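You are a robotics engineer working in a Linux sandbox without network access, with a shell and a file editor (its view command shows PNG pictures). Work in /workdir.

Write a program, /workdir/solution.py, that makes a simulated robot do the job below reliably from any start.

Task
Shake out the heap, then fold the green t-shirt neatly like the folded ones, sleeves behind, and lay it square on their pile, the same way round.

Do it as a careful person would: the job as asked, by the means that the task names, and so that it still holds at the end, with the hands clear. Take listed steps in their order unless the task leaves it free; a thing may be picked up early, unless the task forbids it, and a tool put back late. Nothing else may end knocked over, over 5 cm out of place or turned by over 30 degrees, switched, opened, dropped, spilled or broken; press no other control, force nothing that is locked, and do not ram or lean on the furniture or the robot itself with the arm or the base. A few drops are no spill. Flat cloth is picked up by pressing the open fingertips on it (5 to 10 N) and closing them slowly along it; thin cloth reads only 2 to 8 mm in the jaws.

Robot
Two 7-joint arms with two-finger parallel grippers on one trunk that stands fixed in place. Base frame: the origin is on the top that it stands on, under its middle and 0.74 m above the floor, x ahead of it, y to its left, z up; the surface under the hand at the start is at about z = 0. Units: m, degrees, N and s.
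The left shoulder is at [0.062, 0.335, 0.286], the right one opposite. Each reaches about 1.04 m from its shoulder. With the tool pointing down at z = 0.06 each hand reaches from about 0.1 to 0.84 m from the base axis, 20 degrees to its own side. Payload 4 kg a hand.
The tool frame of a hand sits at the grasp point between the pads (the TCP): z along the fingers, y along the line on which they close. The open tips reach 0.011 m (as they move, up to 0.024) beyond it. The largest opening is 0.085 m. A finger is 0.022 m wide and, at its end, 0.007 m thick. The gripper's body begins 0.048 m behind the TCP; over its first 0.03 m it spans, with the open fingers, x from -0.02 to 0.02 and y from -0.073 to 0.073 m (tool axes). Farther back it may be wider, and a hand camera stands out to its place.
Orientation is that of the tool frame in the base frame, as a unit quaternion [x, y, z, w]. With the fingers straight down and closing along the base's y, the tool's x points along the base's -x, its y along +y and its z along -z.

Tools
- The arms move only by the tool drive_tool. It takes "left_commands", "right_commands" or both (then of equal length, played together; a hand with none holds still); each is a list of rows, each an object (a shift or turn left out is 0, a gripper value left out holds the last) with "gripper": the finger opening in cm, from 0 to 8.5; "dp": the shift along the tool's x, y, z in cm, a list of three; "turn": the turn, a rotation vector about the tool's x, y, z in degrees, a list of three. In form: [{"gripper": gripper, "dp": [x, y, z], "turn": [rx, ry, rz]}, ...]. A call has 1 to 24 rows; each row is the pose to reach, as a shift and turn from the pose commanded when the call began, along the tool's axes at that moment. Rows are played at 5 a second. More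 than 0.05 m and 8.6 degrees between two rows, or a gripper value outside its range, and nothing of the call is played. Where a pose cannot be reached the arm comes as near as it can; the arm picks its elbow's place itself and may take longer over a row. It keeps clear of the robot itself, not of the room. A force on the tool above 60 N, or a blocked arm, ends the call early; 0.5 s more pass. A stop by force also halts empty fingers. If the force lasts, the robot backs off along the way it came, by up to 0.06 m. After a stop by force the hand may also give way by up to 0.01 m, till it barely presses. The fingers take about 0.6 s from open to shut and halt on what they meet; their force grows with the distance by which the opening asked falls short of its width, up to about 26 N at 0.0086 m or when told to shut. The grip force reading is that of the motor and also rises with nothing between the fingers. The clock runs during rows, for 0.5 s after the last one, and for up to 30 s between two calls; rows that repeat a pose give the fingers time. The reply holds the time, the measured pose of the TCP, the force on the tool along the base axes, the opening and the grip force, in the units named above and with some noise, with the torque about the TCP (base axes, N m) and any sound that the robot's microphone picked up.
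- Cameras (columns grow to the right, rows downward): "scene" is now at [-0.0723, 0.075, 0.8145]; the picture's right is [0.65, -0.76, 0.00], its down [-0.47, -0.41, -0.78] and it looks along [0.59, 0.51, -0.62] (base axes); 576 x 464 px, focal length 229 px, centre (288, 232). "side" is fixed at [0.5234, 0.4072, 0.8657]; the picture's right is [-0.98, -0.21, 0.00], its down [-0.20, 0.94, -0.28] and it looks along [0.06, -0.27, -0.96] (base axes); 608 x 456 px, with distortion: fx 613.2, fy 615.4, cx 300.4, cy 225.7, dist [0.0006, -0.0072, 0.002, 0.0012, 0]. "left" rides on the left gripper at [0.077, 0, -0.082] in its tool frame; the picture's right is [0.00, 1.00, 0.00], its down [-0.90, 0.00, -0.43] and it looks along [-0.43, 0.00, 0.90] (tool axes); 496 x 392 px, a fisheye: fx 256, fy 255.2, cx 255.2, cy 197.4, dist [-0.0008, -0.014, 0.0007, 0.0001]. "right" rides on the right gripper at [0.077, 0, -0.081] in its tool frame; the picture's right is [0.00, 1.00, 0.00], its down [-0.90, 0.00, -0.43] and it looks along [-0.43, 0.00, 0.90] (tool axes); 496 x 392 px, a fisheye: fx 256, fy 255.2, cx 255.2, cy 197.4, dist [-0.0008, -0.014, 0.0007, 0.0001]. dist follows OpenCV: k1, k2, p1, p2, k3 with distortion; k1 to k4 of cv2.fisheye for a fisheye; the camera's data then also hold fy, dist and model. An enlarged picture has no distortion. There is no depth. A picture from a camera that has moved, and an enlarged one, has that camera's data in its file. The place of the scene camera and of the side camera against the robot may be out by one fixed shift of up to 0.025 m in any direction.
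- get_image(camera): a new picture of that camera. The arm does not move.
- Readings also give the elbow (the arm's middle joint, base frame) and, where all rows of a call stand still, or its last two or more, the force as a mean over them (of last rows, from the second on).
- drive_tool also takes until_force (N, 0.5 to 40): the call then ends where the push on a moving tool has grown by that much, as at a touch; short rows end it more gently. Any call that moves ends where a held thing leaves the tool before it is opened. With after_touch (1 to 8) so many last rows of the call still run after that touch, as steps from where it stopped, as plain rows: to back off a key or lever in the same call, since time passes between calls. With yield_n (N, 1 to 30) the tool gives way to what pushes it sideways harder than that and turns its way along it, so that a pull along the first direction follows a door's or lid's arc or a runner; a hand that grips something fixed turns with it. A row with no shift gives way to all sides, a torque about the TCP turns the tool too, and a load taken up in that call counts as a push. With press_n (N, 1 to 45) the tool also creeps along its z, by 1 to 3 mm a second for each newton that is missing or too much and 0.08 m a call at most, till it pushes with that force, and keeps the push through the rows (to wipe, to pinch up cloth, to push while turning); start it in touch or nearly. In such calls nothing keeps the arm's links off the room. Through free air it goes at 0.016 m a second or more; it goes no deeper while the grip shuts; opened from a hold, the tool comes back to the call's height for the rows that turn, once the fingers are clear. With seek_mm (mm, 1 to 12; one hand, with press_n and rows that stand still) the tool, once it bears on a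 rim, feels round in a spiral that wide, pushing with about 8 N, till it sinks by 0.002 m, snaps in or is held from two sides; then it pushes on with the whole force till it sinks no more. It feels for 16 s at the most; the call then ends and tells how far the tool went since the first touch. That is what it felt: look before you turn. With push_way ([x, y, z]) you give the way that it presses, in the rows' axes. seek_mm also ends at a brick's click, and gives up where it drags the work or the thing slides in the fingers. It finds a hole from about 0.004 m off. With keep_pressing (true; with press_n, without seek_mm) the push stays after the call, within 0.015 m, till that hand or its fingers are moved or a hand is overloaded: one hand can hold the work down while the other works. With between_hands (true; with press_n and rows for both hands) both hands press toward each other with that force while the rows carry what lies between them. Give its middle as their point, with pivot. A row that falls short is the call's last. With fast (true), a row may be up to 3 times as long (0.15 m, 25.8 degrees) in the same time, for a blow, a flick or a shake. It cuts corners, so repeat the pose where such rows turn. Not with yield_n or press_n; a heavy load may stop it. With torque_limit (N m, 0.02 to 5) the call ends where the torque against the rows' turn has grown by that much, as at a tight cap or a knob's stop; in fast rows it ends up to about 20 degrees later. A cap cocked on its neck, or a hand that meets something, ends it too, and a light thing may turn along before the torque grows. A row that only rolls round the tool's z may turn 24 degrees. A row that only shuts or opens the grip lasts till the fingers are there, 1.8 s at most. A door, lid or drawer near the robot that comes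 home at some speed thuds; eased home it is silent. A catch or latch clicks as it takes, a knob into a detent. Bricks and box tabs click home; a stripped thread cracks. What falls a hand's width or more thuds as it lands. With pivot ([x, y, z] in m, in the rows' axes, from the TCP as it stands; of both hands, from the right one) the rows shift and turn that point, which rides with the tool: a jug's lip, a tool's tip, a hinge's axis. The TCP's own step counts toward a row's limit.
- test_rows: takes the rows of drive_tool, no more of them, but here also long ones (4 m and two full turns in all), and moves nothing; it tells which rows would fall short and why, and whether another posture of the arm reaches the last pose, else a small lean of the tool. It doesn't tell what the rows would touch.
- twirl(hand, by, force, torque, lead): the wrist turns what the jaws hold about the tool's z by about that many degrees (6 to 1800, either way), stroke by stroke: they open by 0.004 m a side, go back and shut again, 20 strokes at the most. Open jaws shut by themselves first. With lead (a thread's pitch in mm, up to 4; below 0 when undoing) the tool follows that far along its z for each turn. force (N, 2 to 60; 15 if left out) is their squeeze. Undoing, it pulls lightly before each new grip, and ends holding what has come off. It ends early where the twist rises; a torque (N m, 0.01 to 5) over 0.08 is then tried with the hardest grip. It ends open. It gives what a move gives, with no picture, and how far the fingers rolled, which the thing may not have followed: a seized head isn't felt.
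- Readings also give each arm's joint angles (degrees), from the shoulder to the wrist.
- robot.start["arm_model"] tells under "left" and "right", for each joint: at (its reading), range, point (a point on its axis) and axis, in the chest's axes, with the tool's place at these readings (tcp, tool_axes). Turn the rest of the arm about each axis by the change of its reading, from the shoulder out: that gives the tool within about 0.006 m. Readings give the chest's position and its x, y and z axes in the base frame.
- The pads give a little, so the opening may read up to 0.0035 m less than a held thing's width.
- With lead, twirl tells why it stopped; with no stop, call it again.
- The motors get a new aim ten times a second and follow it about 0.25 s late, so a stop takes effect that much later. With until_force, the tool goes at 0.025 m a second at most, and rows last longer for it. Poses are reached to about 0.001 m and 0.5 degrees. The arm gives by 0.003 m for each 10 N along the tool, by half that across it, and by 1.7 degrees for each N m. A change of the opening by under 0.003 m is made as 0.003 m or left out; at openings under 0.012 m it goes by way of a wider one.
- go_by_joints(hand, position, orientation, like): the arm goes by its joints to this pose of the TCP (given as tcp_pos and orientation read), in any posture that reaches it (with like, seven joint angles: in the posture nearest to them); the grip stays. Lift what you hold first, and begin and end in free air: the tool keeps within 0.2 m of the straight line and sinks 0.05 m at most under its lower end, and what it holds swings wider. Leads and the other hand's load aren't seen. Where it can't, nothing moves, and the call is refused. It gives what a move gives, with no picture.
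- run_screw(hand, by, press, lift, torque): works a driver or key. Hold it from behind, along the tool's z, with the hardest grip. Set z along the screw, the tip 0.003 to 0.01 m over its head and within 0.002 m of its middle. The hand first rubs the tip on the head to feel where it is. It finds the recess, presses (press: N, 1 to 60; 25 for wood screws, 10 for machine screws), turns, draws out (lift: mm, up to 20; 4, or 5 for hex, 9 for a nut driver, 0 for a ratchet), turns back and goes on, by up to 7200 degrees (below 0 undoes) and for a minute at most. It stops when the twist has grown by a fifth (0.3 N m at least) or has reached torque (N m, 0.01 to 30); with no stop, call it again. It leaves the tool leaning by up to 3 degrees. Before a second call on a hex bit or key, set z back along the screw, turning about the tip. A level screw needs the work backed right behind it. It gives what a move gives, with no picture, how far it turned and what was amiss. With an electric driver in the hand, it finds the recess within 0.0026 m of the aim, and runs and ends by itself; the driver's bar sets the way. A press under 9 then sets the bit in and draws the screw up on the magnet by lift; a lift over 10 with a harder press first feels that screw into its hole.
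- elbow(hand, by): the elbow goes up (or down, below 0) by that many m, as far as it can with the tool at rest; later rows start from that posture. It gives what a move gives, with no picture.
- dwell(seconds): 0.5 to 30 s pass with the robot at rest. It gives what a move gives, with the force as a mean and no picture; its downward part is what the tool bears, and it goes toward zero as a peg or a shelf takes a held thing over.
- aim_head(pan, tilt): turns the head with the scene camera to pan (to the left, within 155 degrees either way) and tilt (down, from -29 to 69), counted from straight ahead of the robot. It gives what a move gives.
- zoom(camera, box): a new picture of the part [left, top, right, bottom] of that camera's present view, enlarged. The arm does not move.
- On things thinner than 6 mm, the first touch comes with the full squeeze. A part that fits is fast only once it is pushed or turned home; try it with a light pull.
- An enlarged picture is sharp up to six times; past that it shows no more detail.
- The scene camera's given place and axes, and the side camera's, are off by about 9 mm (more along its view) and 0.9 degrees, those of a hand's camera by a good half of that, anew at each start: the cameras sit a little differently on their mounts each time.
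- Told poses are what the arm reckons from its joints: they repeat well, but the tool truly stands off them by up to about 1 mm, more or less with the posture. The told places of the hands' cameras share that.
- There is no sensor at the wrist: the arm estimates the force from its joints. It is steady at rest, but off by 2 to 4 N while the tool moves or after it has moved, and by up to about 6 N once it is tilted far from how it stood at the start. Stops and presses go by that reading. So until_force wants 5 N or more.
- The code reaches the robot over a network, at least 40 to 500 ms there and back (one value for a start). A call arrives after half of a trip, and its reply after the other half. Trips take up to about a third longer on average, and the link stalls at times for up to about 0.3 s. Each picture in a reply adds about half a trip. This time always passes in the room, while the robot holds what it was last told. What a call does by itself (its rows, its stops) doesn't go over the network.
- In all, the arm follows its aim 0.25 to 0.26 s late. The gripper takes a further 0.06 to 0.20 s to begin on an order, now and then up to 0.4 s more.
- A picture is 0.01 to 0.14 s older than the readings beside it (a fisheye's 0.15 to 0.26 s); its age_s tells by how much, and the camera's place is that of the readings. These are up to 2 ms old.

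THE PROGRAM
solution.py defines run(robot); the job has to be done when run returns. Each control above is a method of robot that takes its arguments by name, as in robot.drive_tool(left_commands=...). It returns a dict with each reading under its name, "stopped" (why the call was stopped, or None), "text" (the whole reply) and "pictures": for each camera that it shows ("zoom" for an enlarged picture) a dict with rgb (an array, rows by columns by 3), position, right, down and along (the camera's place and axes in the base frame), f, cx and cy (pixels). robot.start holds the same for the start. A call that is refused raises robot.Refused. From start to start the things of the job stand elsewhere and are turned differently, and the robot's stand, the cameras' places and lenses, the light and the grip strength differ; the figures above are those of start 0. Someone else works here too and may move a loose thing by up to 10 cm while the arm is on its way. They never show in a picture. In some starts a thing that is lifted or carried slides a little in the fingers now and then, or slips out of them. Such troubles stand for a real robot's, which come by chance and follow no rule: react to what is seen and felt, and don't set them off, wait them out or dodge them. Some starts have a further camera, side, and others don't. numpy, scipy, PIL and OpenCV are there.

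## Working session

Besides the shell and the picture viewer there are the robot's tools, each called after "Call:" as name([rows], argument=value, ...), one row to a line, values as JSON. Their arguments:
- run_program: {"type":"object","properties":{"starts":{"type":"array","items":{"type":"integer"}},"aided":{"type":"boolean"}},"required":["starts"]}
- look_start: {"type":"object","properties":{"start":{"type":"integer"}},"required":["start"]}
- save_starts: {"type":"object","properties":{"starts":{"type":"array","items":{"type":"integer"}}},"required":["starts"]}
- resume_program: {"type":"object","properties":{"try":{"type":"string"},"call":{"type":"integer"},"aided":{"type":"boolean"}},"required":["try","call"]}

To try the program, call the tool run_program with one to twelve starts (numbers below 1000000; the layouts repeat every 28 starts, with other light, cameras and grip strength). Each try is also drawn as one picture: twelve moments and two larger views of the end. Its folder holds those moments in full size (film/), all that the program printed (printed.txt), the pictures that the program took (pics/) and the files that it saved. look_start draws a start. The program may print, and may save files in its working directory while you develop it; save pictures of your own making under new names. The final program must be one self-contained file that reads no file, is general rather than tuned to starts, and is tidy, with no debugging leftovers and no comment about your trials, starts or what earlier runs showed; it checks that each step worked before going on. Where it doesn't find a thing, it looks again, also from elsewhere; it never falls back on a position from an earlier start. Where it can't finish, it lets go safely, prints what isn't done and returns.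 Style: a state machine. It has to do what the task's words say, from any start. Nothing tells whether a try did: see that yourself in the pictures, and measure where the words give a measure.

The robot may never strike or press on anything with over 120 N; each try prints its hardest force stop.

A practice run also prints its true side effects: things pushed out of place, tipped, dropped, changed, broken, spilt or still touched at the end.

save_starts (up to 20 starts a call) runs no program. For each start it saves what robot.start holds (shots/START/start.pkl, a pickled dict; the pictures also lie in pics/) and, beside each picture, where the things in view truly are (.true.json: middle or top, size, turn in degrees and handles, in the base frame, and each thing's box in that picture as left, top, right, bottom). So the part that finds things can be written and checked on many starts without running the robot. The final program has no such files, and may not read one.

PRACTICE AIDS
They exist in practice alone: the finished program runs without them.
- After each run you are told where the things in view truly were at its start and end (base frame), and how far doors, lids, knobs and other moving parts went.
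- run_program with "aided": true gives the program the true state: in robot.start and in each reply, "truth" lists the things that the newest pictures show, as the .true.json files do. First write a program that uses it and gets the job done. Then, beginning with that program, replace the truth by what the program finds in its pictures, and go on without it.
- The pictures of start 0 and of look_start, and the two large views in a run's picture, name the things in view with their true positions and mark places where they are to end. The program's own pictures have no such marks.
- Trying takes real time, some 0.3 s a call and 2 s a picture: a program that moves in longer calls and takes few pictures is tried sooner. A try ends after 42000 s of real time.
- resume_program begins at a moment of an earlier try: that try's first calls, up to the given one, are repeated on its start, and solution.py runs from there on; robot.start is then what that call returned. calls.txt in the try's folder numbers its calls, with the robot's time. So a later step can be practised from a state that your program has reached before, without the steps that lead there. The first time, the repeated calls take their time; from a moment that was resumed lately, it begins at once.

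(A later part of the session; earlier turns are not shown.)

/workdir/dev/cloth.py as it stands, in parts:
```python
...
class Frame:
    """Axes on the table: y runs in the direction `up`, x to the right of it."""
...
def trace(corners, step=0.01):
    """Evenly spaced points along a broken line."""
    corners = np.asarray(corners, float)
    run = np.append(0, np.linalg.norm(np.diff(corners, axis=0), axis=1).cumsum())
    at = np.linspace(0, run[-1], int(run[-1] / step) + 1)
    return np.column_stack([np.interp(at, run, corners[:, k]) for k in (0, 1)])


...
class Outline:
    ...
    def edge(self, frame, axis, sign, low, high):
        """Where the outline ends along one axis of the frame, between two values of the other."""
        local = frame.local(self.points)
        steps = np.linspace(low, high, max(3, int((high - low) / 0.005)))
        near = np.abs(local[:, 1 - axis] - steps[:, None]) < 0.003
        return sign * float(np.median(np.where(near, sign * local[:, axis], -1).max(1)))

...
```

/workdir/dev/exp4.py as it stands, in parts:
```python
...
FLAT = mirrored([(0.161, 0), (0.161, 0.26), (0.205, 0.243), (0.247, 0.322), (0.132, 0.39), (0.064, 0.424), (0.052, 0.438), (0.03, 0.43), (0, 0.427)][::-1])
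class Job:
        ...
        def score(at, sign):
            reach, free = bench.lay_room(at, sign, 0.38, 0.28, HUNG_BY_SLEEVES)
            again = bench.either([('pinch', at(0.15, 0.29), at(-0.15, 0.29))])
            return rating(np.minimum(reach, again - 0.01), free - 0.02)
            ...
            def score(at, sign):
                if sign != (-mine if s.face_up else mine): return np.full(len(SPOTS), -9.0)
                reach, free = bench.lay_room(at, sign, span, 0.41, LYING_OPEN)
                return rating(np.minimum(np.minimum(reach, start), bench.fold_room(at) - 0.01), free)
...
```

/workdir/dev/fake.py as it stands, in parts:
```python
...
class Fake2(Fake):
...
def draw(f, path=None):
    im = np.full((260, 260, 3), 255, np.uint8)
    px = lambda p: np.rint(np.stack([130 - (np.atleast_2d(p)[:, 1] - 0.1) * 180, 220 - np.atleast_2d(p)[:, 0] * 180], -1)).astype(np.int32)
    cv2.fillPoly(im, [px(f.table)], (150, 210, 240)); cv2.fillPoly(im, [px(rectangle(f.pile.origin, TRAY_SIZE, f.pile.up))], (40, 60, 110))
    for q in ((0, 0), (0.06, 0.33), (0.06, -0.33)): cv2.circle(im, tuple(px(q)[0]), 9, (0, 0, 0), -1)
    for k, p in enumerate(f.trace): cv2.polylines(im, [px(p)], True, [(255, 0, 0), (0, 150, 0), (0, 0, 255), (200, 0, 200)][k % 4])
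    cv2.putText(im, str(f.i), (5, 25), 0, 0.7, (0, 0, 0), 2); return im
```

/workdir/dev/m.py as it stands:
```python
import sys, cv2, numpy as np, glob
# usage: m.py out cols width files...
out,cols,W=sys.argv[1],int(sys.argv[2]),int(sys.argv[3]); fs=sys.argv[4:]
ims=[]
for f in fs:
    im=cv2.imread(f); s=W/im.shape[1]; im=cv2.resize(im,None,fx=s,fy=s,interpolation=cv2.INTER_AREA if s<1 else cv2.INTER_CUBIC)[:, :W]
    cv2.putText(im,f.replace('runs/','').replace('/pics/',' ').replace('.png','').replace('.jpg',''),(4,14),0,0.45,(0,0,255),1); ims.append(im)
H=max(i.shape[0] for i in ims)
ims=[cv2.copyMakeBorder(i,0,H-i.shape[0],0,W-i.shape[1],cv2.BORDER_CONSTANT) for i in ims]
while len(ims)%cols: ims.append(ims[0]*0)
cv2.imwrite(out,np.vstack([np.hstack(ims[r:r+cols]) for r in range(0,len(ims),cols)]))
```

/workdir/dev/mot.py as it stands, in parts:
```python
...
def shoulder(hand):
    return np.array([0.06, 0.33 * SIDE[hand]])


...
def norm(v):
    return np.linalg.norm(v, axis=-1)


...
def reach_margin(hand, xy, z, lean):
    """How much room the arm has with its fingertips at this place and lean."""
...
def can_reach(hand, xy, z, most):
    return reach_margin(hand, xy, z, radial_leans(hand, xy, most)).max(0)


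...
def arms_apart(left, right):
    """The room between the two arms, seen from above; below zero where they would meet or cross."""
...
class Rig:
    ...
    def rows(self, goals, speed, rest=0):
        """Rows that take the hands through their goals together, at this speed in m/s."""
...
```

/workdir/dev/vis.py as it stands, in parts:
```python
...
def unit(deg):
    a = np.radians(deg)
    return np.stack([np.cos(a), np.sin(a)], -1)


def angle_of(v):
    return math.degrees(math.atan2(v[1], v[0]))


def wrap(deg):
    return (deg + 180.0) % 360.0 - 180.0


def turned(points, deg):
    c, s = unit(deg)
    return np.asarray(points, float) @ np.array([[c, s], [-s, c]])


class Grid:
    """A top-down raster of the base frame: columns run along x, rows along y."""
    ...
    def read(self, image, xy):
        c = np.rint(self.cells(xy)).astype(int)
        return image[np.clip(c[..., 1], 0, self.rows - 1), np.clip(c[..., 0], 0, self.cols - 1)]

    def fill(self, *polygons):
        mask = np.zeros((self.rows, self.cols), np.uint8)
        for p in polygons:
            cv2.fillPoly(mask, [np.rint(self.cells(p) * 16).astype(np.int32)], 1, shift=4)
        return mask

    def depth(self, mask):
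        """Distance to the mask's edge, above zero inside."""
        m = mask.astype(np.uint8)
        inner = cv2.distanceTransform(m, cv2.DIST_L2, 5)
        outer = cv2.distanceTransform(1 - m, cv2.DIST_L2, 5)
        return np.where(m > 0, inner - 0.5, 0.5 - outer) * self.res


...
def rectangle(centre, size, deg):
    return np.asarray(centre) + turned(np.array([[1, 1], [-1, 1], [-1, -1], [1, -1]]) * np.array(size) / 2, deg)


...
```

View /workdir/view/dry.png

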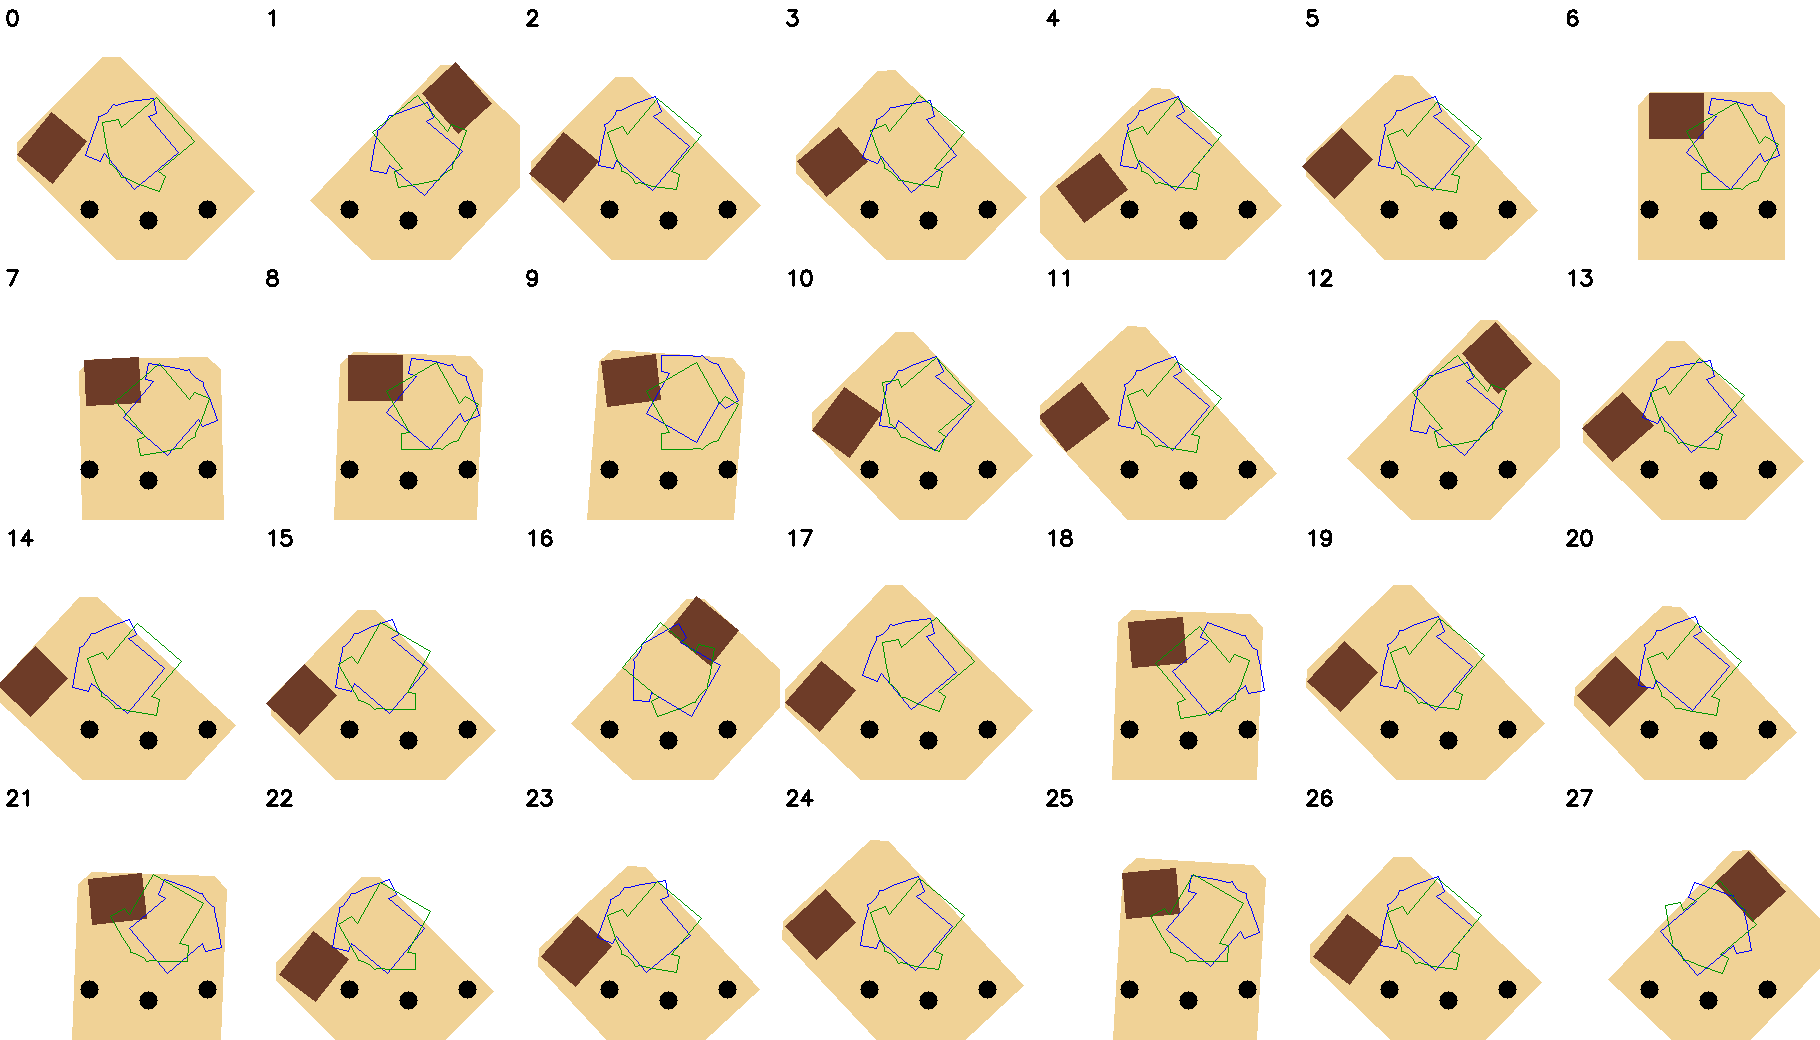

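View /workdir/runs/006_start6/film.png

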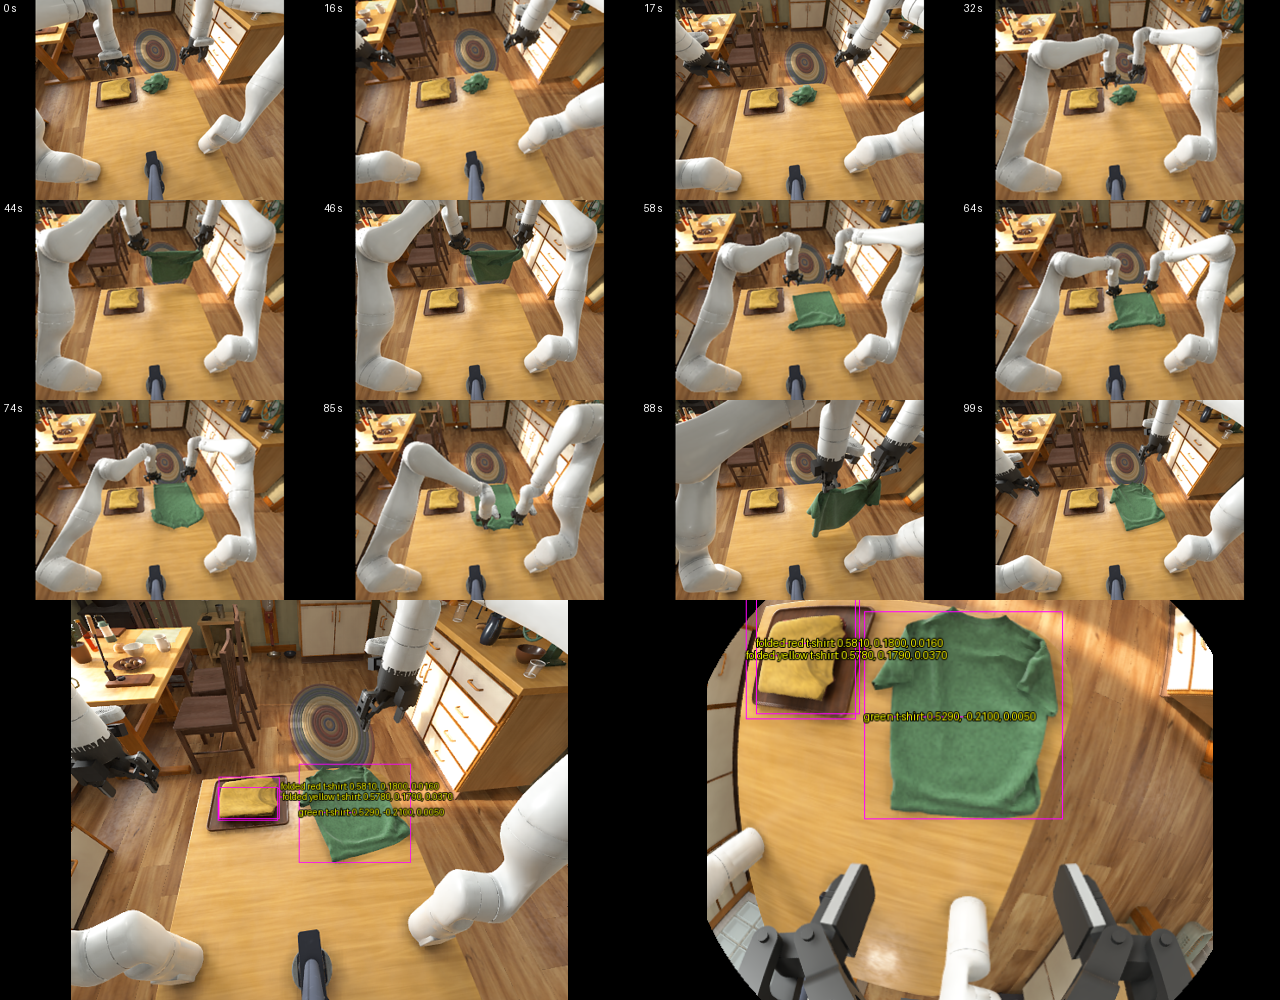

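```bash
cd /workdir; python3 dev/m.py view/a.jpg 8 240 $(for s in 6 7 8 9 0 2 14 16 22 24 25 27; do ls runs/006_start$s/pics/*zoom.png | tail -4 ; done); cat dev/exp3.py | head -170
```

```text
import sys; sys.path.insert(0, '/workdir/dev')
import pickle
from mot import *

def which(robot):
    for i in range(28):
        s = pickle.load(open(f'/workdir/shots/{i}/start.pkl', 'rb'))
        if np.allclose(s['left_tcp_pos'], robot.start['left_tcp_pos'], atol=0.002) and np.allclose(s['right_tcp_pos'], robot.start['right_tcp_pos'], atol=0.002): return i

def park(h): return pose((0.36, 0.36 * SIDE[h]), 0.36, 0, grip=0.085)

class Exp:
    def __init__(s, robot):
        s.r = Rig(robot); s.things = {}; s.note(robot.start)
    def note(s, rep):
        t = rep.get('truth'); t = t.get('things') if isinstance(t, dict) else t
        for x in t or []: s.things[x['name']] = x
        s.g = s.things['green t-shirt']
    def show(s, tag):
        s.note(s.r.reply); print('TRUTH', tag, {k: v for k, v in s.g.items() if k not in ('name', 'box', 'corners')})
    def nearest(s, xy): return min(HANDS, key=lambda h: abs(np.linalg.norm(xy - shoulder(h)[:2]) - 0.42))
    def look(s, xy, half, height, tag, raw=False):
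        h = s.nearest(xy); r = s.r
        goals = {h: r.view_pose(h, xy, height), OTHER[h]: park(OTHER[h])}
        for k in HANDS:
            p = r.pose(k)
            if p[2] < 0.2: p[2] = 0.2; p[4:6] = lean_for(k, p, 0.2) if False else p[4:6]
            goals[k] = [p, goals[k]]
        r.move(goals, 0.5, rest=1)
        if raw: r.picture(h)
        v = r.close_up(h, xy, half); s.show(tag)
        return v
    def setup(s):
        t = s.things['laundry tray']; phi = wrap(t['yaw'] + 180); c = turned(t['centre'][:2], -phi)
        table = turned([(-0.3, c[1] + 0.17), (c[0] + 0.14, c[1] + 0.17), (c[0] + 0.14, c[1] - 0.48), (c[0] + 0.05, c[1] - 0.57), (-0.3, c[1] - 0.57)], phi)
        table = pickle.load(open('/workdir/dev/layouts.pkl', 'rb'))[s.i]['table']
        m = ROOM.fill(table); m[ROOM.fill(rectangle(t['centre'][:2], (0.25, 0.3), phi)) > 0] = 0
        for q, rad in (((0, 0), 0.075), ((0.06, 0.33), 0.06), ((0.06, -0.33), 0.06)): m[np.linalg.norm(ROOM.xy - q, axis=-1) < rad] = 0
        s.free = ROOM.depth(m)
        s.low = {h: np.maximum(can_reach(h, ROOM.xy, 0.03, 0), can_reach(h, ROOM.xy, 0.03, 20) - 0.05) for h in HANDS}
        s.mid = {h: can_reach(h, ROOM.xy, 0.22, 30) for h in HANDS}
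        s.high = {h: can_reach(h, ROOM.xy, 0.45, 45) for h in HANDS}
    def plan(s, span, trail, hang, ways, alpha_now):
        cen = Grid((0.1, -0.5), (0.8, 0.6), 0.02).xy.reshape(-1, 2); best = None
        for way in ways:
            for al in range(-90, 91, 10):
                f, l = unit(al) * way, unit(al + 90)
                pts = np.array([-a * f + b * l for a, b in trail])
                room = ROOM.read(s.free, cen[:, None] + pts).min(1)
                room = np.minimum(room, ROOM.read(s.free, cen[:, None] - (hang + 0.07) * f + np.outer([-0.1, 0, 0.1], l)).min(1) + 0.02)
                reach = np.min([ROOM.read(m[h], cen + SIDE[h] * span / 2 * l - back * f) for h in HANDS for m, back in ((s.low, 0), (s.mid, hang / 2), (s.high, hang + 0.07))], 0)
                later = np.max([ROOM.read(s.low[h], cen[:, None] + pts) for h in HANDS], 0).min(1)
                score = np.minimum(room, 0.06) + 2 * np.minimum(reach, 0.02) + np.minimum(later, 0.03) - 0.0001 * abs(al) - 0.0001 * abs(al - alpha_now) + 0.01 * room
                k = score.argmax()
                if best is None or score[k] > best[0]: best = (score[k], cen[k], al, way, room[k], reach[k], later[k])
        print('PLAN', best)
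        return best[1:4]
    def heading(s, h, axis, places, turn):
        def cost(psi):
            return max(abs(psi + t - bearing(h, p)) for p, t in zip(places, turn))
        return min((wrap(axis + 90) + 180 * k for k in range(-3, 4)), key=cost)
    def pinch(s, at, mode, w=0.055):
        r = s.r
        hover = {h: pose(p[:2], 0.16, p[3], lean_for(h, p[:2], 0.16, 40), w) for h, p in at.items()}
        r.move(hover, 0.5, rest=1)
        zt = lambda p, o, gap: gap + tip_length(o) * math.cos(math.radians(np.linalg.norm(p[4:6]))) + 0.011 * math.sin(math.radians(np.linalg.norm(p[4:6])))
        tipfix = lambda p: p[:2] - 0.022 * np.sin(np.radians(np.linalg.norm(p[4:6]))) * unit(angle_of(p[4:6]))
        r.move({h: [pose(tipfix(p), 0.05, p[3], p[4:6], w), pose(tipfix(p), zt(p, w, 0.006), p[3], p[4:6], w)] for h, p in at.items()}, 0.2)
        ws = np.linspace(w, 0, 7)[1:]
        if mode == 0:
            rows = {h: [pose(tipfix(p), zt(p, w, 0.0005), p[3], p[4:6])] * 2 + [pose(tipfix(p) + 0.0003 * (i % 2), zt(p, o, 0.0005), p[3], p[4:6], o) for i, o in enumerate(ws)] for h, p in at.items()}
            print(r.play({h: v + [v[-1] + [0, 0, 0.0005 * k, 0, 0, 0, 0] for k in (1, 2, 3)] for h, v in rows.items()}))
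        elif mode == 1:
            P = {h: r.pose(h) for h in at}
            print(r.play({h: [p] * 3 + [np.append(p[:6] + [0.0004 * (i % 2), 0, 0, 0, 0, 0], o) for i, o in enumerate([*ws, 0, 0])] for h, p in P.items()}, press_n=7))
        else:
            P = {h: r.pose(h) for h in at}
            print(r.play({h: [p] * 3 + [np.append(p[:6], 0.0)] for h, p in P.items()}, press_n=7))
    def pair(s, mid, al, span, z, psi, grip=np.nan, most=45):
        out = {}
        for h in HANDS:
            xy = mid + SIDE[h] * span / 2 * unit(al + 90)
            out[h] = pose(xy, z, psi[h] + al, lean_for(h, xy, z, most), grip)
        return out
    def seq(s, *pairs): return {h: [p[h] for p in pairs] for h in HANDS}
    def cycle(s, pts, axes, span, trail, hang, ways, mode, tag, feel=False, shake=False):
        r = s.r
        d = pts['left'] - pts['right']; a0 = wrap(angle_of(d) - 90); m0 = (pts['left'] + pts['right']) / 2; d0 = np.linalg.norm(d)
        end, al, way = s.plan(span, trail, hang, ways, a0)
        f = unit(al) * way; top = end - (hang + 0.07) * f
        at = {}; psi = {}
        for h in HANDS:
            side = SIDE[h] * span / 2 * unit(al + 90)
            hd = s.heading(h, axes[h], [pts[h], top + side, end + side], [0, al - a0, al - a0])
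            at[h] = pose(pts[h], 0, hd, lean_for(h, pts[h], 0.03, 30)); psi[h] = hd - a0
        print(tag, 'a0', a0, 'd0', d0, at)
        s.pinch(at, mode)
        H = hang + 0.08
        first = min(span, max(d0, 0.28))
        lift = {h: np.append(r.pose(h)[:6] + [0, 0, 0.06, 0, 0, 0], 0.0) for h in HANDS}
        r.move(s.seq(lift, s.pair(0.7 * m0 + 0.3 * top, 0.8 * a0 + 0.2 * al, (d0 + first) / 2, H * 0.75, psi), s.pair(top, al, first, H + 0.03, psi)))
        if feel:
            print(r.play(r.rows(s.pair(top, al, 0.46, H + 0.03, psi), 0.05), until_force=5))
            span = np.linalg.norm(r.place('left') - r.place('right')) - 0.015; print('SPAN', span)
        if shake:
            r.move(s.seq(*[s.pair(top + dx * f, al, span, H + 0.03 + dz, psi) for dx, dz in ((0, -0.07), (0, 0.0), (0, -0.07), (0, 0.0), (0, -0.07), (0, 0))]), 0.7, rest=1)
        r.picture('scene'); s.show(tag + ' hanging')
        r.move(s.seq(s.pair(top + 0.02 * f, al, span, hang + 0.045, psi), s.pair((top + end) / 2 + 0.02 * f, al, span, hang / 2 + 0.03, psi), s.pair(end - 0.04 * f, al, span, 0.045, psi, most=30), s.pair(end, al, span - 0.005, 0.032, psi, most=30)), 0.2)
        P = {h: r.pose(h) for h in HANDS}
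        r.move({h: [np.append(p[:6], 0.05), np.append(p[:6] + [0, 0, 0.04, 0, 0, 0], 0.05)] for h, p in P.items()}, 0.1)
        return end - f * hang / 2

def assign(a, b):
    return {'left': a, 'right': b} if a[1] > b[1] else {'left': b, 'right': a}

def run(robot):
    i = which(robot); e = Exp(robot); r = e.r; e.i = i
    k = [6, 7, 8, 9, 25, 0, 2, 22, 14, 24, 16, 27].index(i)
    mode, hemvar = k % 3, (k // 3) % 3
    print('START', i, 'mode', mode, 'hemvar', hemvar)
    for h in sorted(HANDS, key=lambda h: -SIDE[h] * r.place(h)[1]):
        r.settle_posture(h, pose((0.42, 0.30 * SIDE[h]), 0.42, 0, (20, 0)))
    for h in HANDS: r.picture(h)
    c = np.array(e.g['centre'][:2])
    r.call('aim_head', pan=angle_of(c) * 0.6, tilt=52); r.picture('scene')
    for turn, z, x in ((100, 0.40, 0.40), (-100, 0.30, 0.46)):
        r.move({h: pose((x, 0.22 * SIDE[h]), z, turn * SIDE[h]) for h in HANDS}, 0.5, rest=2)
        for h in HANDS: r.picture(h)
    e.setup()
    pile = np.array(e.things['laundry tray']['centre'][:2])
    e.look(pile, 0.2, 0.42, 'pile', raw=True)
    e.look(c, 0.2, 0.42, 'heap', raw=True)
    A, B = [np.array(p[:2]) for p in e.g['own_corners'][2:]]
    opts = [{'left': A, 'right': B}, {'left': B, 'right': A}]
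    room = lambda o: min(can_reach(h, o[h], 0.03, 15) for h in HANDS) - 0.002 * max(0, abs(wrap(angle_of(o['left'] - o['right']) - 90)) - 80)
    if max(map(room, opts)) < 0.01:
        h = e.nearest(c); o = OTHER[h]
        P = min((A, B), key=lambda p: np.linalg.norm(p - shoulder(o)[:2])); Q = A + B - P
        cen = ROOM.xy.reshape(-1, 2); dq = np.linalg.norm(cen - Q, axis=1)
        sc = np.minimum(e.low[o].ravel(), 0.03) + np.minimum(e.free.ravel(), 0.05) + np.minimum(e.low[h].ravel(), 0.02) - 0.1 * np.linalg.norm(cen - P, axis=1) - np.maximum(dq - 0.33, 0) - np.maximum(0.27 - dq, 0)
        to = cen[sc.argmax()]; turn = wrap(angle_of(to - Q) - angle_of(P - c)); print('PULL', h, P, to, turn)
        hd = e.heading(h, angle_of(P - c), [P, to], [0, turn])
        e.pinch({h: pose(P - 0.005 * unit(angle_of(P - c)), 0, hd, lean_for(h, P, 0.03, 30))}, mode)
        p = r.pose(h)
        r.move({h: [np.append(p[:6] + [0, 0, 0.03, 0, 0, 0], 0), pose(to, 0.05, hd + turn), pose(to, 0.034, hd + turn), pose(to, 0.034, hd + turn, grip=0.05), pose(to, 0.08, hd + turn)]}, 0.2)
        e.look((to + Q) / 2, 0.25, 0.48, 'pulled')
        A, B = [np.array(p[:2]) for p in e.g['own_corners'][2:]]; c = np.array(e.g['centre'][:2])
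        opts = [{'left': A, 'right': B}, {'left': B, 'right': A}]
    o = max(opts, key=room); print('LEFT HAS', 'A' if o['left'] is A else 'B')
    axes = {h: angle_of(o[h] - c) for h in HANDS}
    mid = e.cycle({h: o[h] - 0.005 * unit(axes[h]) for h in HANDS}, axes, 0.37, [(a, b) for a, w in ((0, 0.19), (0.07, 0.17), (0.14, 0.16), (0.21, 0.16), (0.28, 0.16)) for b in np.linspace(-w, w, 7)], 0.26, (1, -1), mode, 'sleeves', feel=True, shake=True)
    e.look(mid, 0.28, 0.52, 'after sleeves')
    o = assign(*[np.array(p[:2]) for p in e.g['own_corners'][:2]])
    l = unit(angle_of(o['left'] - o['right'])); up = unit(angle_of(l) + 90)
    up *= np.sign(up @ (np.array(e.g['centre'][:2]) - o['left']))
    if hemvar == 0: pts = {h: o[h] + 0.02 * up - SIDE[h] * 0.012 * l for h in HANDS}; axes = {h: angle_of(l) for h in HANDS}
    if hemvar == 1: pts = {h: o[h] + 0.012 * up - SIDE[h] * 0.02 * l for h in HANDS}; axes = {h: angle_of(up) for h in HANDS}
    if hemvar == 2: pts = {h: o[h] + 0.015 * up - SIDE[h] * 0.015 * l for h in HANDS}; axes = {h: angle_of(up - SIDE[h] * l) for h in HANDS}
    span = np.linalg.norm(pts['left'] - pts['right']) - (0.01 if hemvar != 1 else -0.005)
    mid = e.cycle(pts, axes, span, [(a, b) for a, w in ((0, 0.15), (0.08, 0.15), (0.16, 0.16), (0.25, 0.21), (0.3, 0.2), (0.36, 0.14)) for b in np.linspace(-w, w, 7)], 0.36, (1, -1), mode, 'hem')
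    e.look(mid, 0.28, 0.52, 'after hem')
    neck = np.array(e.g['neck'][:2]); o = assign(*[np.array(p[:2]) for p in e.g['own_corners'][:2]])
    l = unit(angle_of(o['left'] - o['right'])); up = unit(angle_of(l) + 90); up *= np.sign(up @ (neck - o['left']))
    pts = {h: neck - 0.015 * up + SIDE[h] * 0.11 * l for h in HANDS}
    mid = e.cycle(pts, {h: angle_of(up) for h in HANDS}, 0.222, [(a, b) for a, w in ((0, 0.14), (0.1, 0.21), (0.16, 0.18), (0.22, 0.15), (0.29, 0.15), (0.36, 0.15)) for b in np.linspace(-w, w, 7)], 0.35, (1, -1), mode, 'shoulders')
    e.look(mid, 0.28, 0.52, 'after shoulders')ls: cannot access 'runs/006_start22/pics/*zoom.png': No such file or directory
```

View /workdir/view/a.jpg

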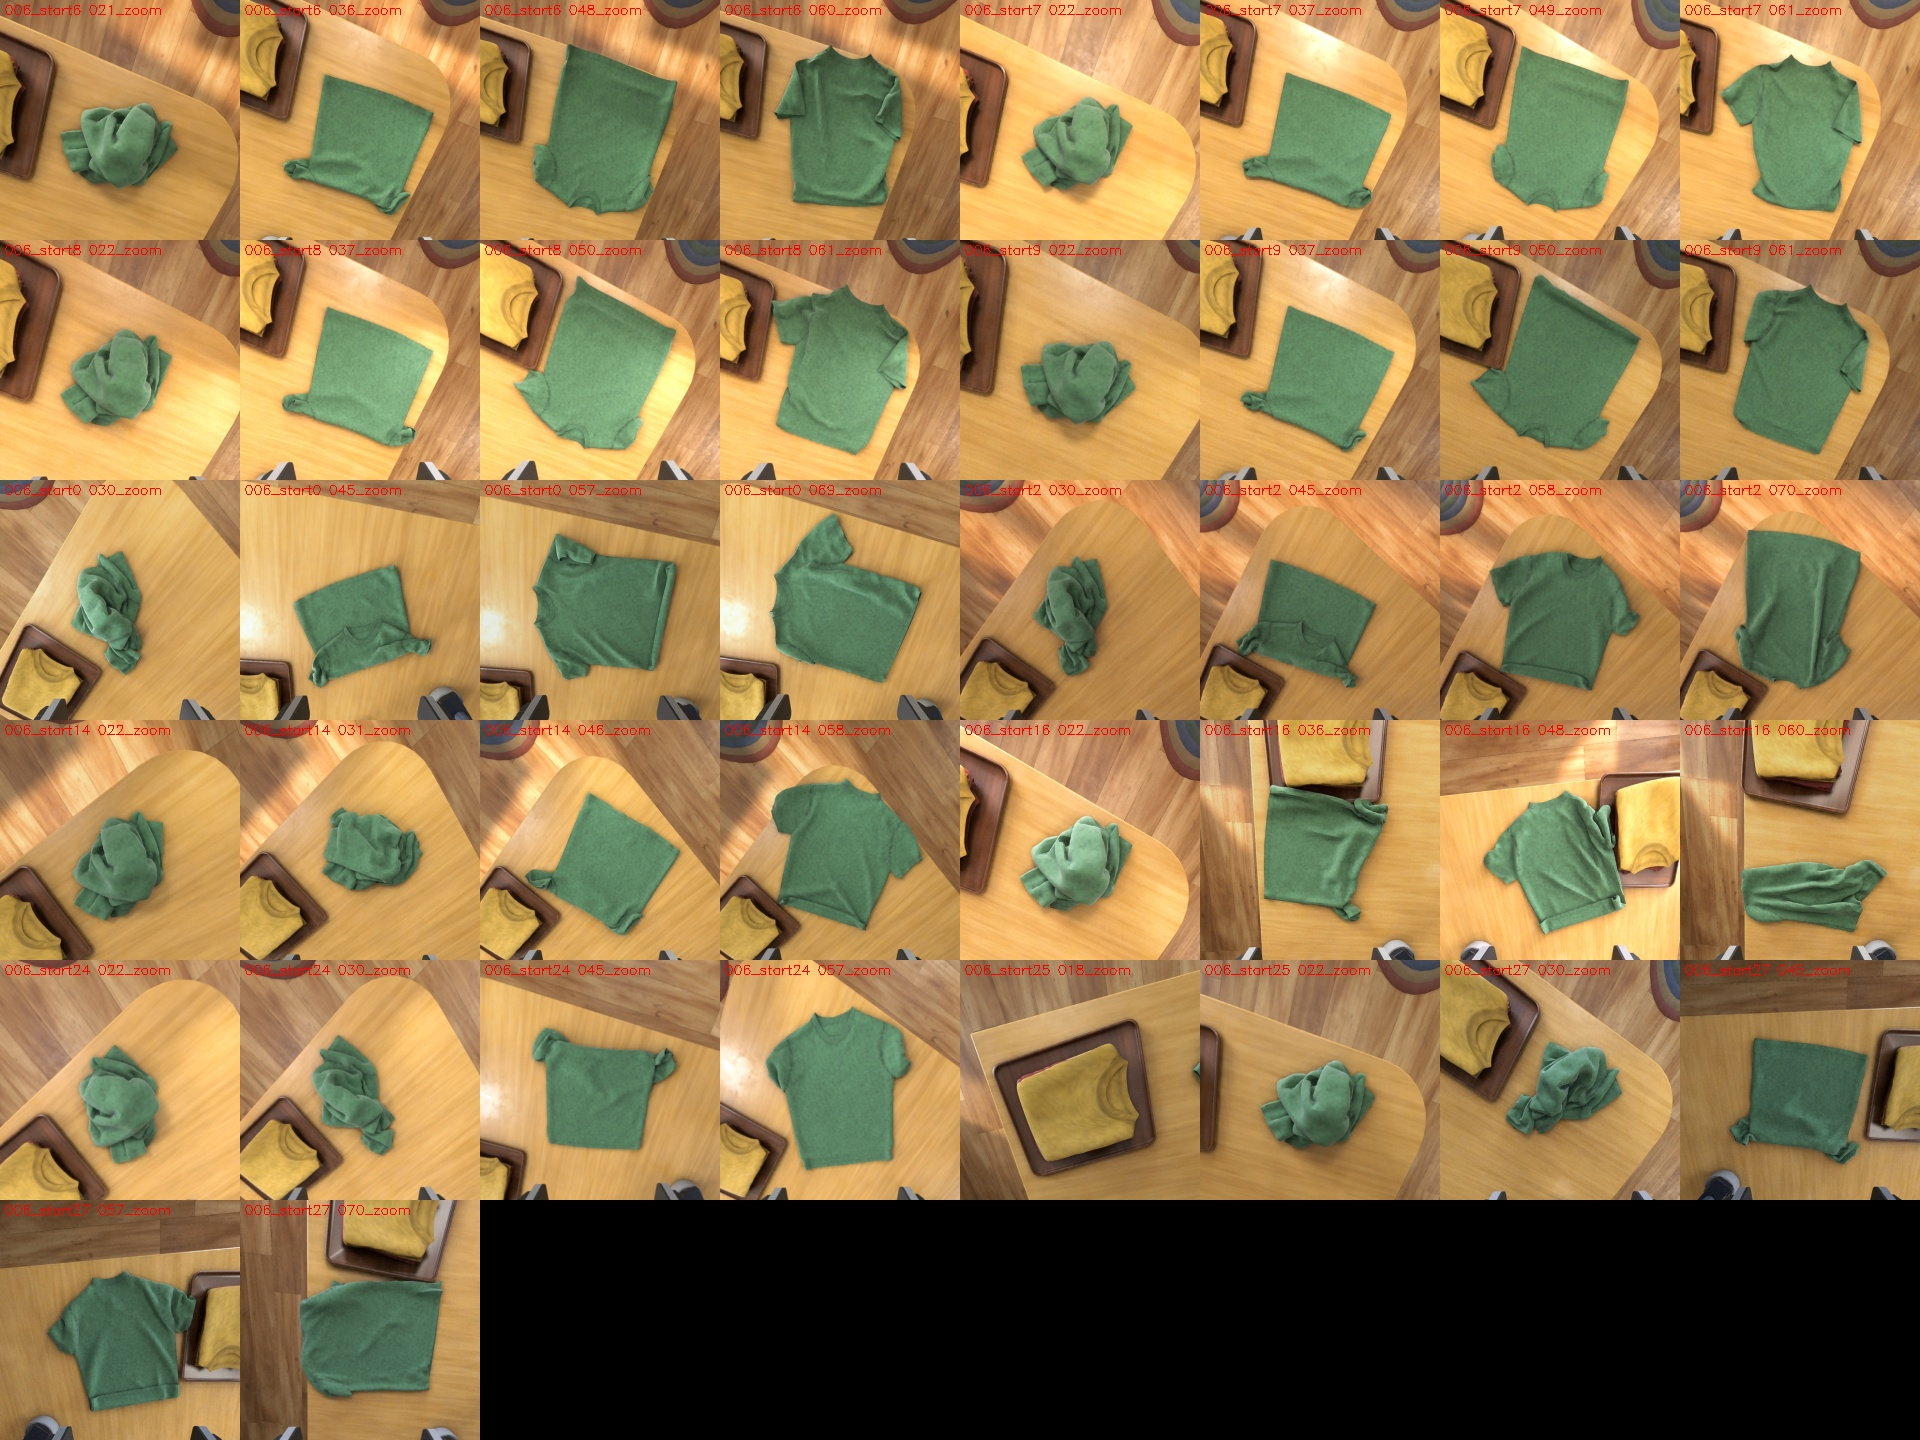

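```bash
cd /workdir; cat > dev/plan.py <<'EOF'
from mot import *

SPOTS = Grid((0.08, -0.6), (0.8, 0.6), 0.015).xy.reshape(-1, 2)
HOLD_FOLD = 0.072
EDGE_LEANS = np.array([0, 6, -6, 12, -12, 18, -18, 24, -24])


def facing(left, right):
    """The direction in which two hands face together."""
    return wrap(angle_of(left - right) - 90)


def pinch_rooms(hand, xy, inward, base=0.0):
    """The arm's room for a pinch across an edge, at each lean along that edge."""
    shape = (-1,) + (1,) * (np.ndim(xy) - 1)
    leans = np.multiply.outer(EDGE_LEANS.reshape(shape), unit(inward + 90)) + base
    return np.minimum(reach_margin(hand, xy, 0.0, leans), 0.04 - 0.0012 * np.abs(EDGE_LEANS).reshape(shape))


def patch(*rows):
    """Points across a shape that is given as (y, half width) rows."""
    return np.array([(x, y) for y, half in rows for x in np.linspace(-half, half, 7)])


HUNG_BY_SLEEVES = patch((0, 0.18), (0.07, 0.16), (0.14, 0.16), (0.21, 0.165), (0.29, 0.17))
LYING_OPEN = patch((0, 0.17), (0.08, 0.17), (0.16, 0.16), (0.25, 0.2), (0.33, 0.225), (0.39, 0.13), (0.43, 0.05))


class Spots:
    """Every spot on the table as the origin of a frame, all turned the same way."""

    def __init__(self, up):
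        self.up = up

    def world(self, local):
        return SPOTS + turned(local, self.up - 90)


class Bench:
    """The free part of the table and what the hands reach of it."""

    def __init__(self, table, pile):
        self.table, self.pile = table, pile
        free = ROOM.fill(table)
        free[ROOM.fill(rectangle(pile.origin, TRAY_SIZE, pile.up)) > 0] = 0
        for foot, radius in (((0, 0), 0.085), (shoulder('left'), 0.065), (shoulder('right'), 0.065)):
            free[norm(ROOM.xy - foot) < radius] = 0
        self.free, self.maps = ROOM.depth(free), {}

    def room(self, xy):
        return ROOM.read(self.free, xy)

    def reach(self, hand, xy, level):
        """The room of a hand at a named height, or in a pinch whose level is the direction in which it closes."""
        level = level if isinstance(level, str) else round(level / 10) % 18 * 10
        if (hand, level) not in self.maps:
            heights = {'low': (0.02, 20), 'middle': (0.22, 36), 'high': (0.45, 50)}
            self.maps[hand, level] = (can_reach(hand, ROOM.xy, *heights[level]) if level in heights
                                      else pinch_rooms(hand, ROOM.xy, level).max(0))
        return ROOM.read(self.maps[hand, level], xy)

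    def both(self, *stations):
        """The least room of the two hands over stations (level, left, right)."""
        return np.minimum.reduce([room for level, a, b in stations
                                  for room in (self.reach('left', a, level), self.reach('right', b, level), arms_apart(a, b))])

    def either(self, *stations):
        return np.maximum(self.both(*stations), self.both(*[(level, b, a) for level, a, b in stations]))

    def best_spot(self, score, signs=(-1, 1)):
        """The score, frame and sign with the highest score."""
        best = (-np.inf, None, None)
        for up, sign in itertools.product(range(-180, 180, 10), signs):
            turn = abs(wrap(up + 90 + 90 * sign))
            if turn <= 110:
                value = score(Spots(up), sign) - 0.00005 * turn
                if value.max() > best[0]:
                    best = (value.max(), Frame(SPOTS[value.argmax()], up), sign)
        return best

    def lay_room(self, end, sign, span, hang, shape):
        """The room of hands and cloth in a lay that ends at y = 0 with the left hand at x = sign * span / 2."""
        x, at = sign * span / 2, end.world
        reach = self.both(*[(level, at((x, y)), at((-x, y))) for level, y in (('low', 0), ('middle', hang / 2), ('high', hang + 0.06))])
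        return reach, np.minimum.reduce([self.room(at(p)) for p in shape])

    def fold_room(self, hem):
        """The room of the hands in all the folds of a shirt that lies open."""
        x, at = HOLD_FOLD, lambda x, y: hem.world((x, y))
        sides = [self.either((hem.up + 90, at(s * 0.155, 0.02), at(s * 0.23, 0.32)), ('low', at(s * 0.03, 0.02), at(-s * 0.05, 0.32)))
                 for s in (-1, 1)]
        half = self.both(*[(level, at(-x, y), at(x, y)) for level, y in ((hem.up, 0), (hem.up, 0.2), ('low', 0.42))])
        return np.minimum.reduce([*sides, half])


def rating(reach, room):
    return np.minimum(2 * reach, 0.04) + np.minimum(room, 0.03) + 3 * (np.minimum(2 * reach, 0) + np.minimum(room, 0)) + 0.05 * (reach + room)
EOF
cat > dev/t3.py <<'EOF'
import sys; sys.path.insert(0,'/workdir/dev')
from fake import *
from job import *
from exp4 import FLAT
ims=[]
for i in range(28):
    f=Fake2(i); b=Bench(f.table,f.pile); out=''
    def final(e,sign):
        reach,free=b.lay_room(e,sign,0.298,0.41,LYING_OPEN)
        return np.minimum(reach,b.fold_room(e)),free
    def swap(e,sign):
        reach,free=b.lay_room(e,sign,0.298,0.41,LYING_OPEN)
        l,r=e.world((0.15,0.01)),e.world((-0.15,0.01))
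        return np.minimum(reach,b.both((e.up,l,r),(e.up,r,l))-0.01),np.minimum.reduce([free+0.03,b.room(l)-0.03,b.room(r)-0.03])
    for fn,signs in ((final,(-1,)),(swap,(-1,)),(swap,(1,))):
        v,e,s=b.best_spot(lambda e,s:rating(*fn(e,s)),signs); f.trace.append(e.world(FLAT))
        out+=' | sign %d up %4d reach %.3f free %.3f'%(s,e.up,*fn(e,s))
    print(i,out); ims.append(draw(f))
cv2.imwrite('/workdir/view/dry.png',np.vstack([np.hstack(ims[k:k+7]) for k in range(0,len(ims),7)]))
EOF
time python3 dev/t3.py
```

```text
0  | sign -1 up   50 reach 0.020 free 0.059 | sign -1 up   80 reach 0.026 free 0.063 | sign 1 up  -90 reach -0.045 free 0.075
1  | sign -1 up  -60 reach 0.014 free 0.005 | sign -1 up  -80 reach 0.022 free 0.013 | sign 1 up   90 reach -0.045 free -0.013
2  | sign -1 up   50 reach 0.015 free 0.005 | sign -1 up   90 reach -0.001 free 0.025 | sign 1 up  -80 reach -0.059 free -0.001
3  | sign -1 up   60 reach 0.017 free 0.023 | sign -1 up   80 reach 0.014 free 0.035 | sign 1 up  -90 reach -0.045 free 0.013
4  | sign -1 up   50 reach 0.015 free 0.023 | sign -1 up   80 reach 0.014 free 0.001 | sign 1 up  -80 reach -0.054 free 0.007
5  | sign -1 up   50 reach 0.010 free 0.031 | sign -1 up   90 reach -0.001 free 0.025 | sign 1 up  -70 reach -0.064 free 0.035
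6  | sign -1 up  -50 reach 0.006 free 0.005 | sign -1 up  -60 reach 0.000 free -0.015 | sign 1 up   90 reach -0.048 free -0.035
7  | sign -1 up  -40 reach 0.006 free 0.005 | sign -1 up  -90 reach -0.001 free -0.015 | sign 1 up   90 reach -0.045 free -0.035
8  | sign -1 up  -40 reach 0.010 free 0.005 | sign -1 up  -60 reach 0.000 free -0.015 | sign 1 up   90 reach -0.045 free -0.035
9  | sign -1 up  -40 reach 0.010 free 0.005 | sign -1 up  -90 reach -0.001 free -0.015 | sign 1 up   90 reach -0.045 free -0.027
10  | sign -1 up   60 reach 0.018 free 0.023 | sign -1 up   70 reach 0.018 free 0.029 | sign 1 up  -90 reach -0.045 free 0.061
11  | sign -1 up   50 reach 0.010 free 0.031 | sign -1 up   90 reach -0.001 free 0.025 | sign 1 up  -70 reach -0.064 free 0.035
12  | sign -1 up  -60 reach 0.014 free 0.005 | sign -1 up  -80 reach 0.026 free 0.025 | sign 1 up   90 reach -0.045 free -0.013
13  | sign -1 up   50 reach 0.024 free 0.005 | sign -1 up   80 reach 0.014 free 0.021 | sign 1 up  -90 reach -0.045 free -0.001
14  | sign -1 up   50 reach 0.006 free 0.005 | sign -1 up   90 reach -0.001 free 0.001 | sign 1 up  -70 reach -0.064 free -0.007
15  | sign -1 up   50 reach 0.006 free 0.009 | sign -1 up   90 reach -0.001 free 0.001 | sign 1 up  -70 reach -0.064 free -0.001
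16  | sign -1 up   60 reach 0.000 free -0.017 | sign -1 up   80 reach 0.009 free -0.015 | sign 1 up -100 reach -0.072 free -0.005
17  | sign -1 up   40 reach 0.027 free 0.051 | sign -1 up   80 reach 0.022 free 0.063 | sign 1 up  -90 reach -0.045 free 0.061
18  | sign -1 up  -40 reach 0.001 free -0.009 | sign -1 up  -60 reach -0.014 free 0.005 | sign 1 up   90 reach -0.045 free -0.055
19  | sign -1 up   50 reach 0.017 free 0.031 | sign -1 up   80 reach 0.014 free 0.029 | sign 1 up  -90 reach -0.045 free 0.007
20  | sign -1 up   50 reach 0.015 free -0.005 | sign -1 up   80 reach -0.000 free -0.007 | sign 1 up  -70 reach -0.064 free 0.021
21  | sign -1 up  -50 reach 0.006 free 0.005 | sign -1 up  -60 reach 0.000 free -0.015 | sign 1 up   90 reach -0.045 free -0.045
22  | sign -1 up   50 reach 0.006 free 0.005 | sign -1 up   90 reach -0.001 free -0.007 | sign 1 up -100 reach -0.072 free -0.005
23  | sign -1 up   50 reach 0.017 free -0.005 | sign -1 up   80 reach -0.000 free 0.007 | sign 1 up  -80 reach -0.054 free -0.007
24  | sign -1 up   50 reach 0.017 free 0.037 | sign -1 up   80 reach 0.014 free 0.021 | sign 1 up  -90 reach -0.045 free 0.007
25  | sign -1 up  -40 reach 0.020 free 0.015 | sign -1 up  -60 reach 0.000 free 0.015 | sign 1 up   90 reach -0.045 free -0.015
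26  | sign -1 up   60 reach 0.010 free 0.009 | sign -1 up   80 reach 0.007 free 0.001 | sign 1 up  -80 reach -0.059 free -0.001
27  | sign -1 up   60 reach 0.007 free 0.009 | sign -1 up   80 reach 0.010 free 0.013 | sign 1 up -100 reach -0.072 free -0.005
real	1m22.920s
user	1m17.238s
sys	0m3.766s
```

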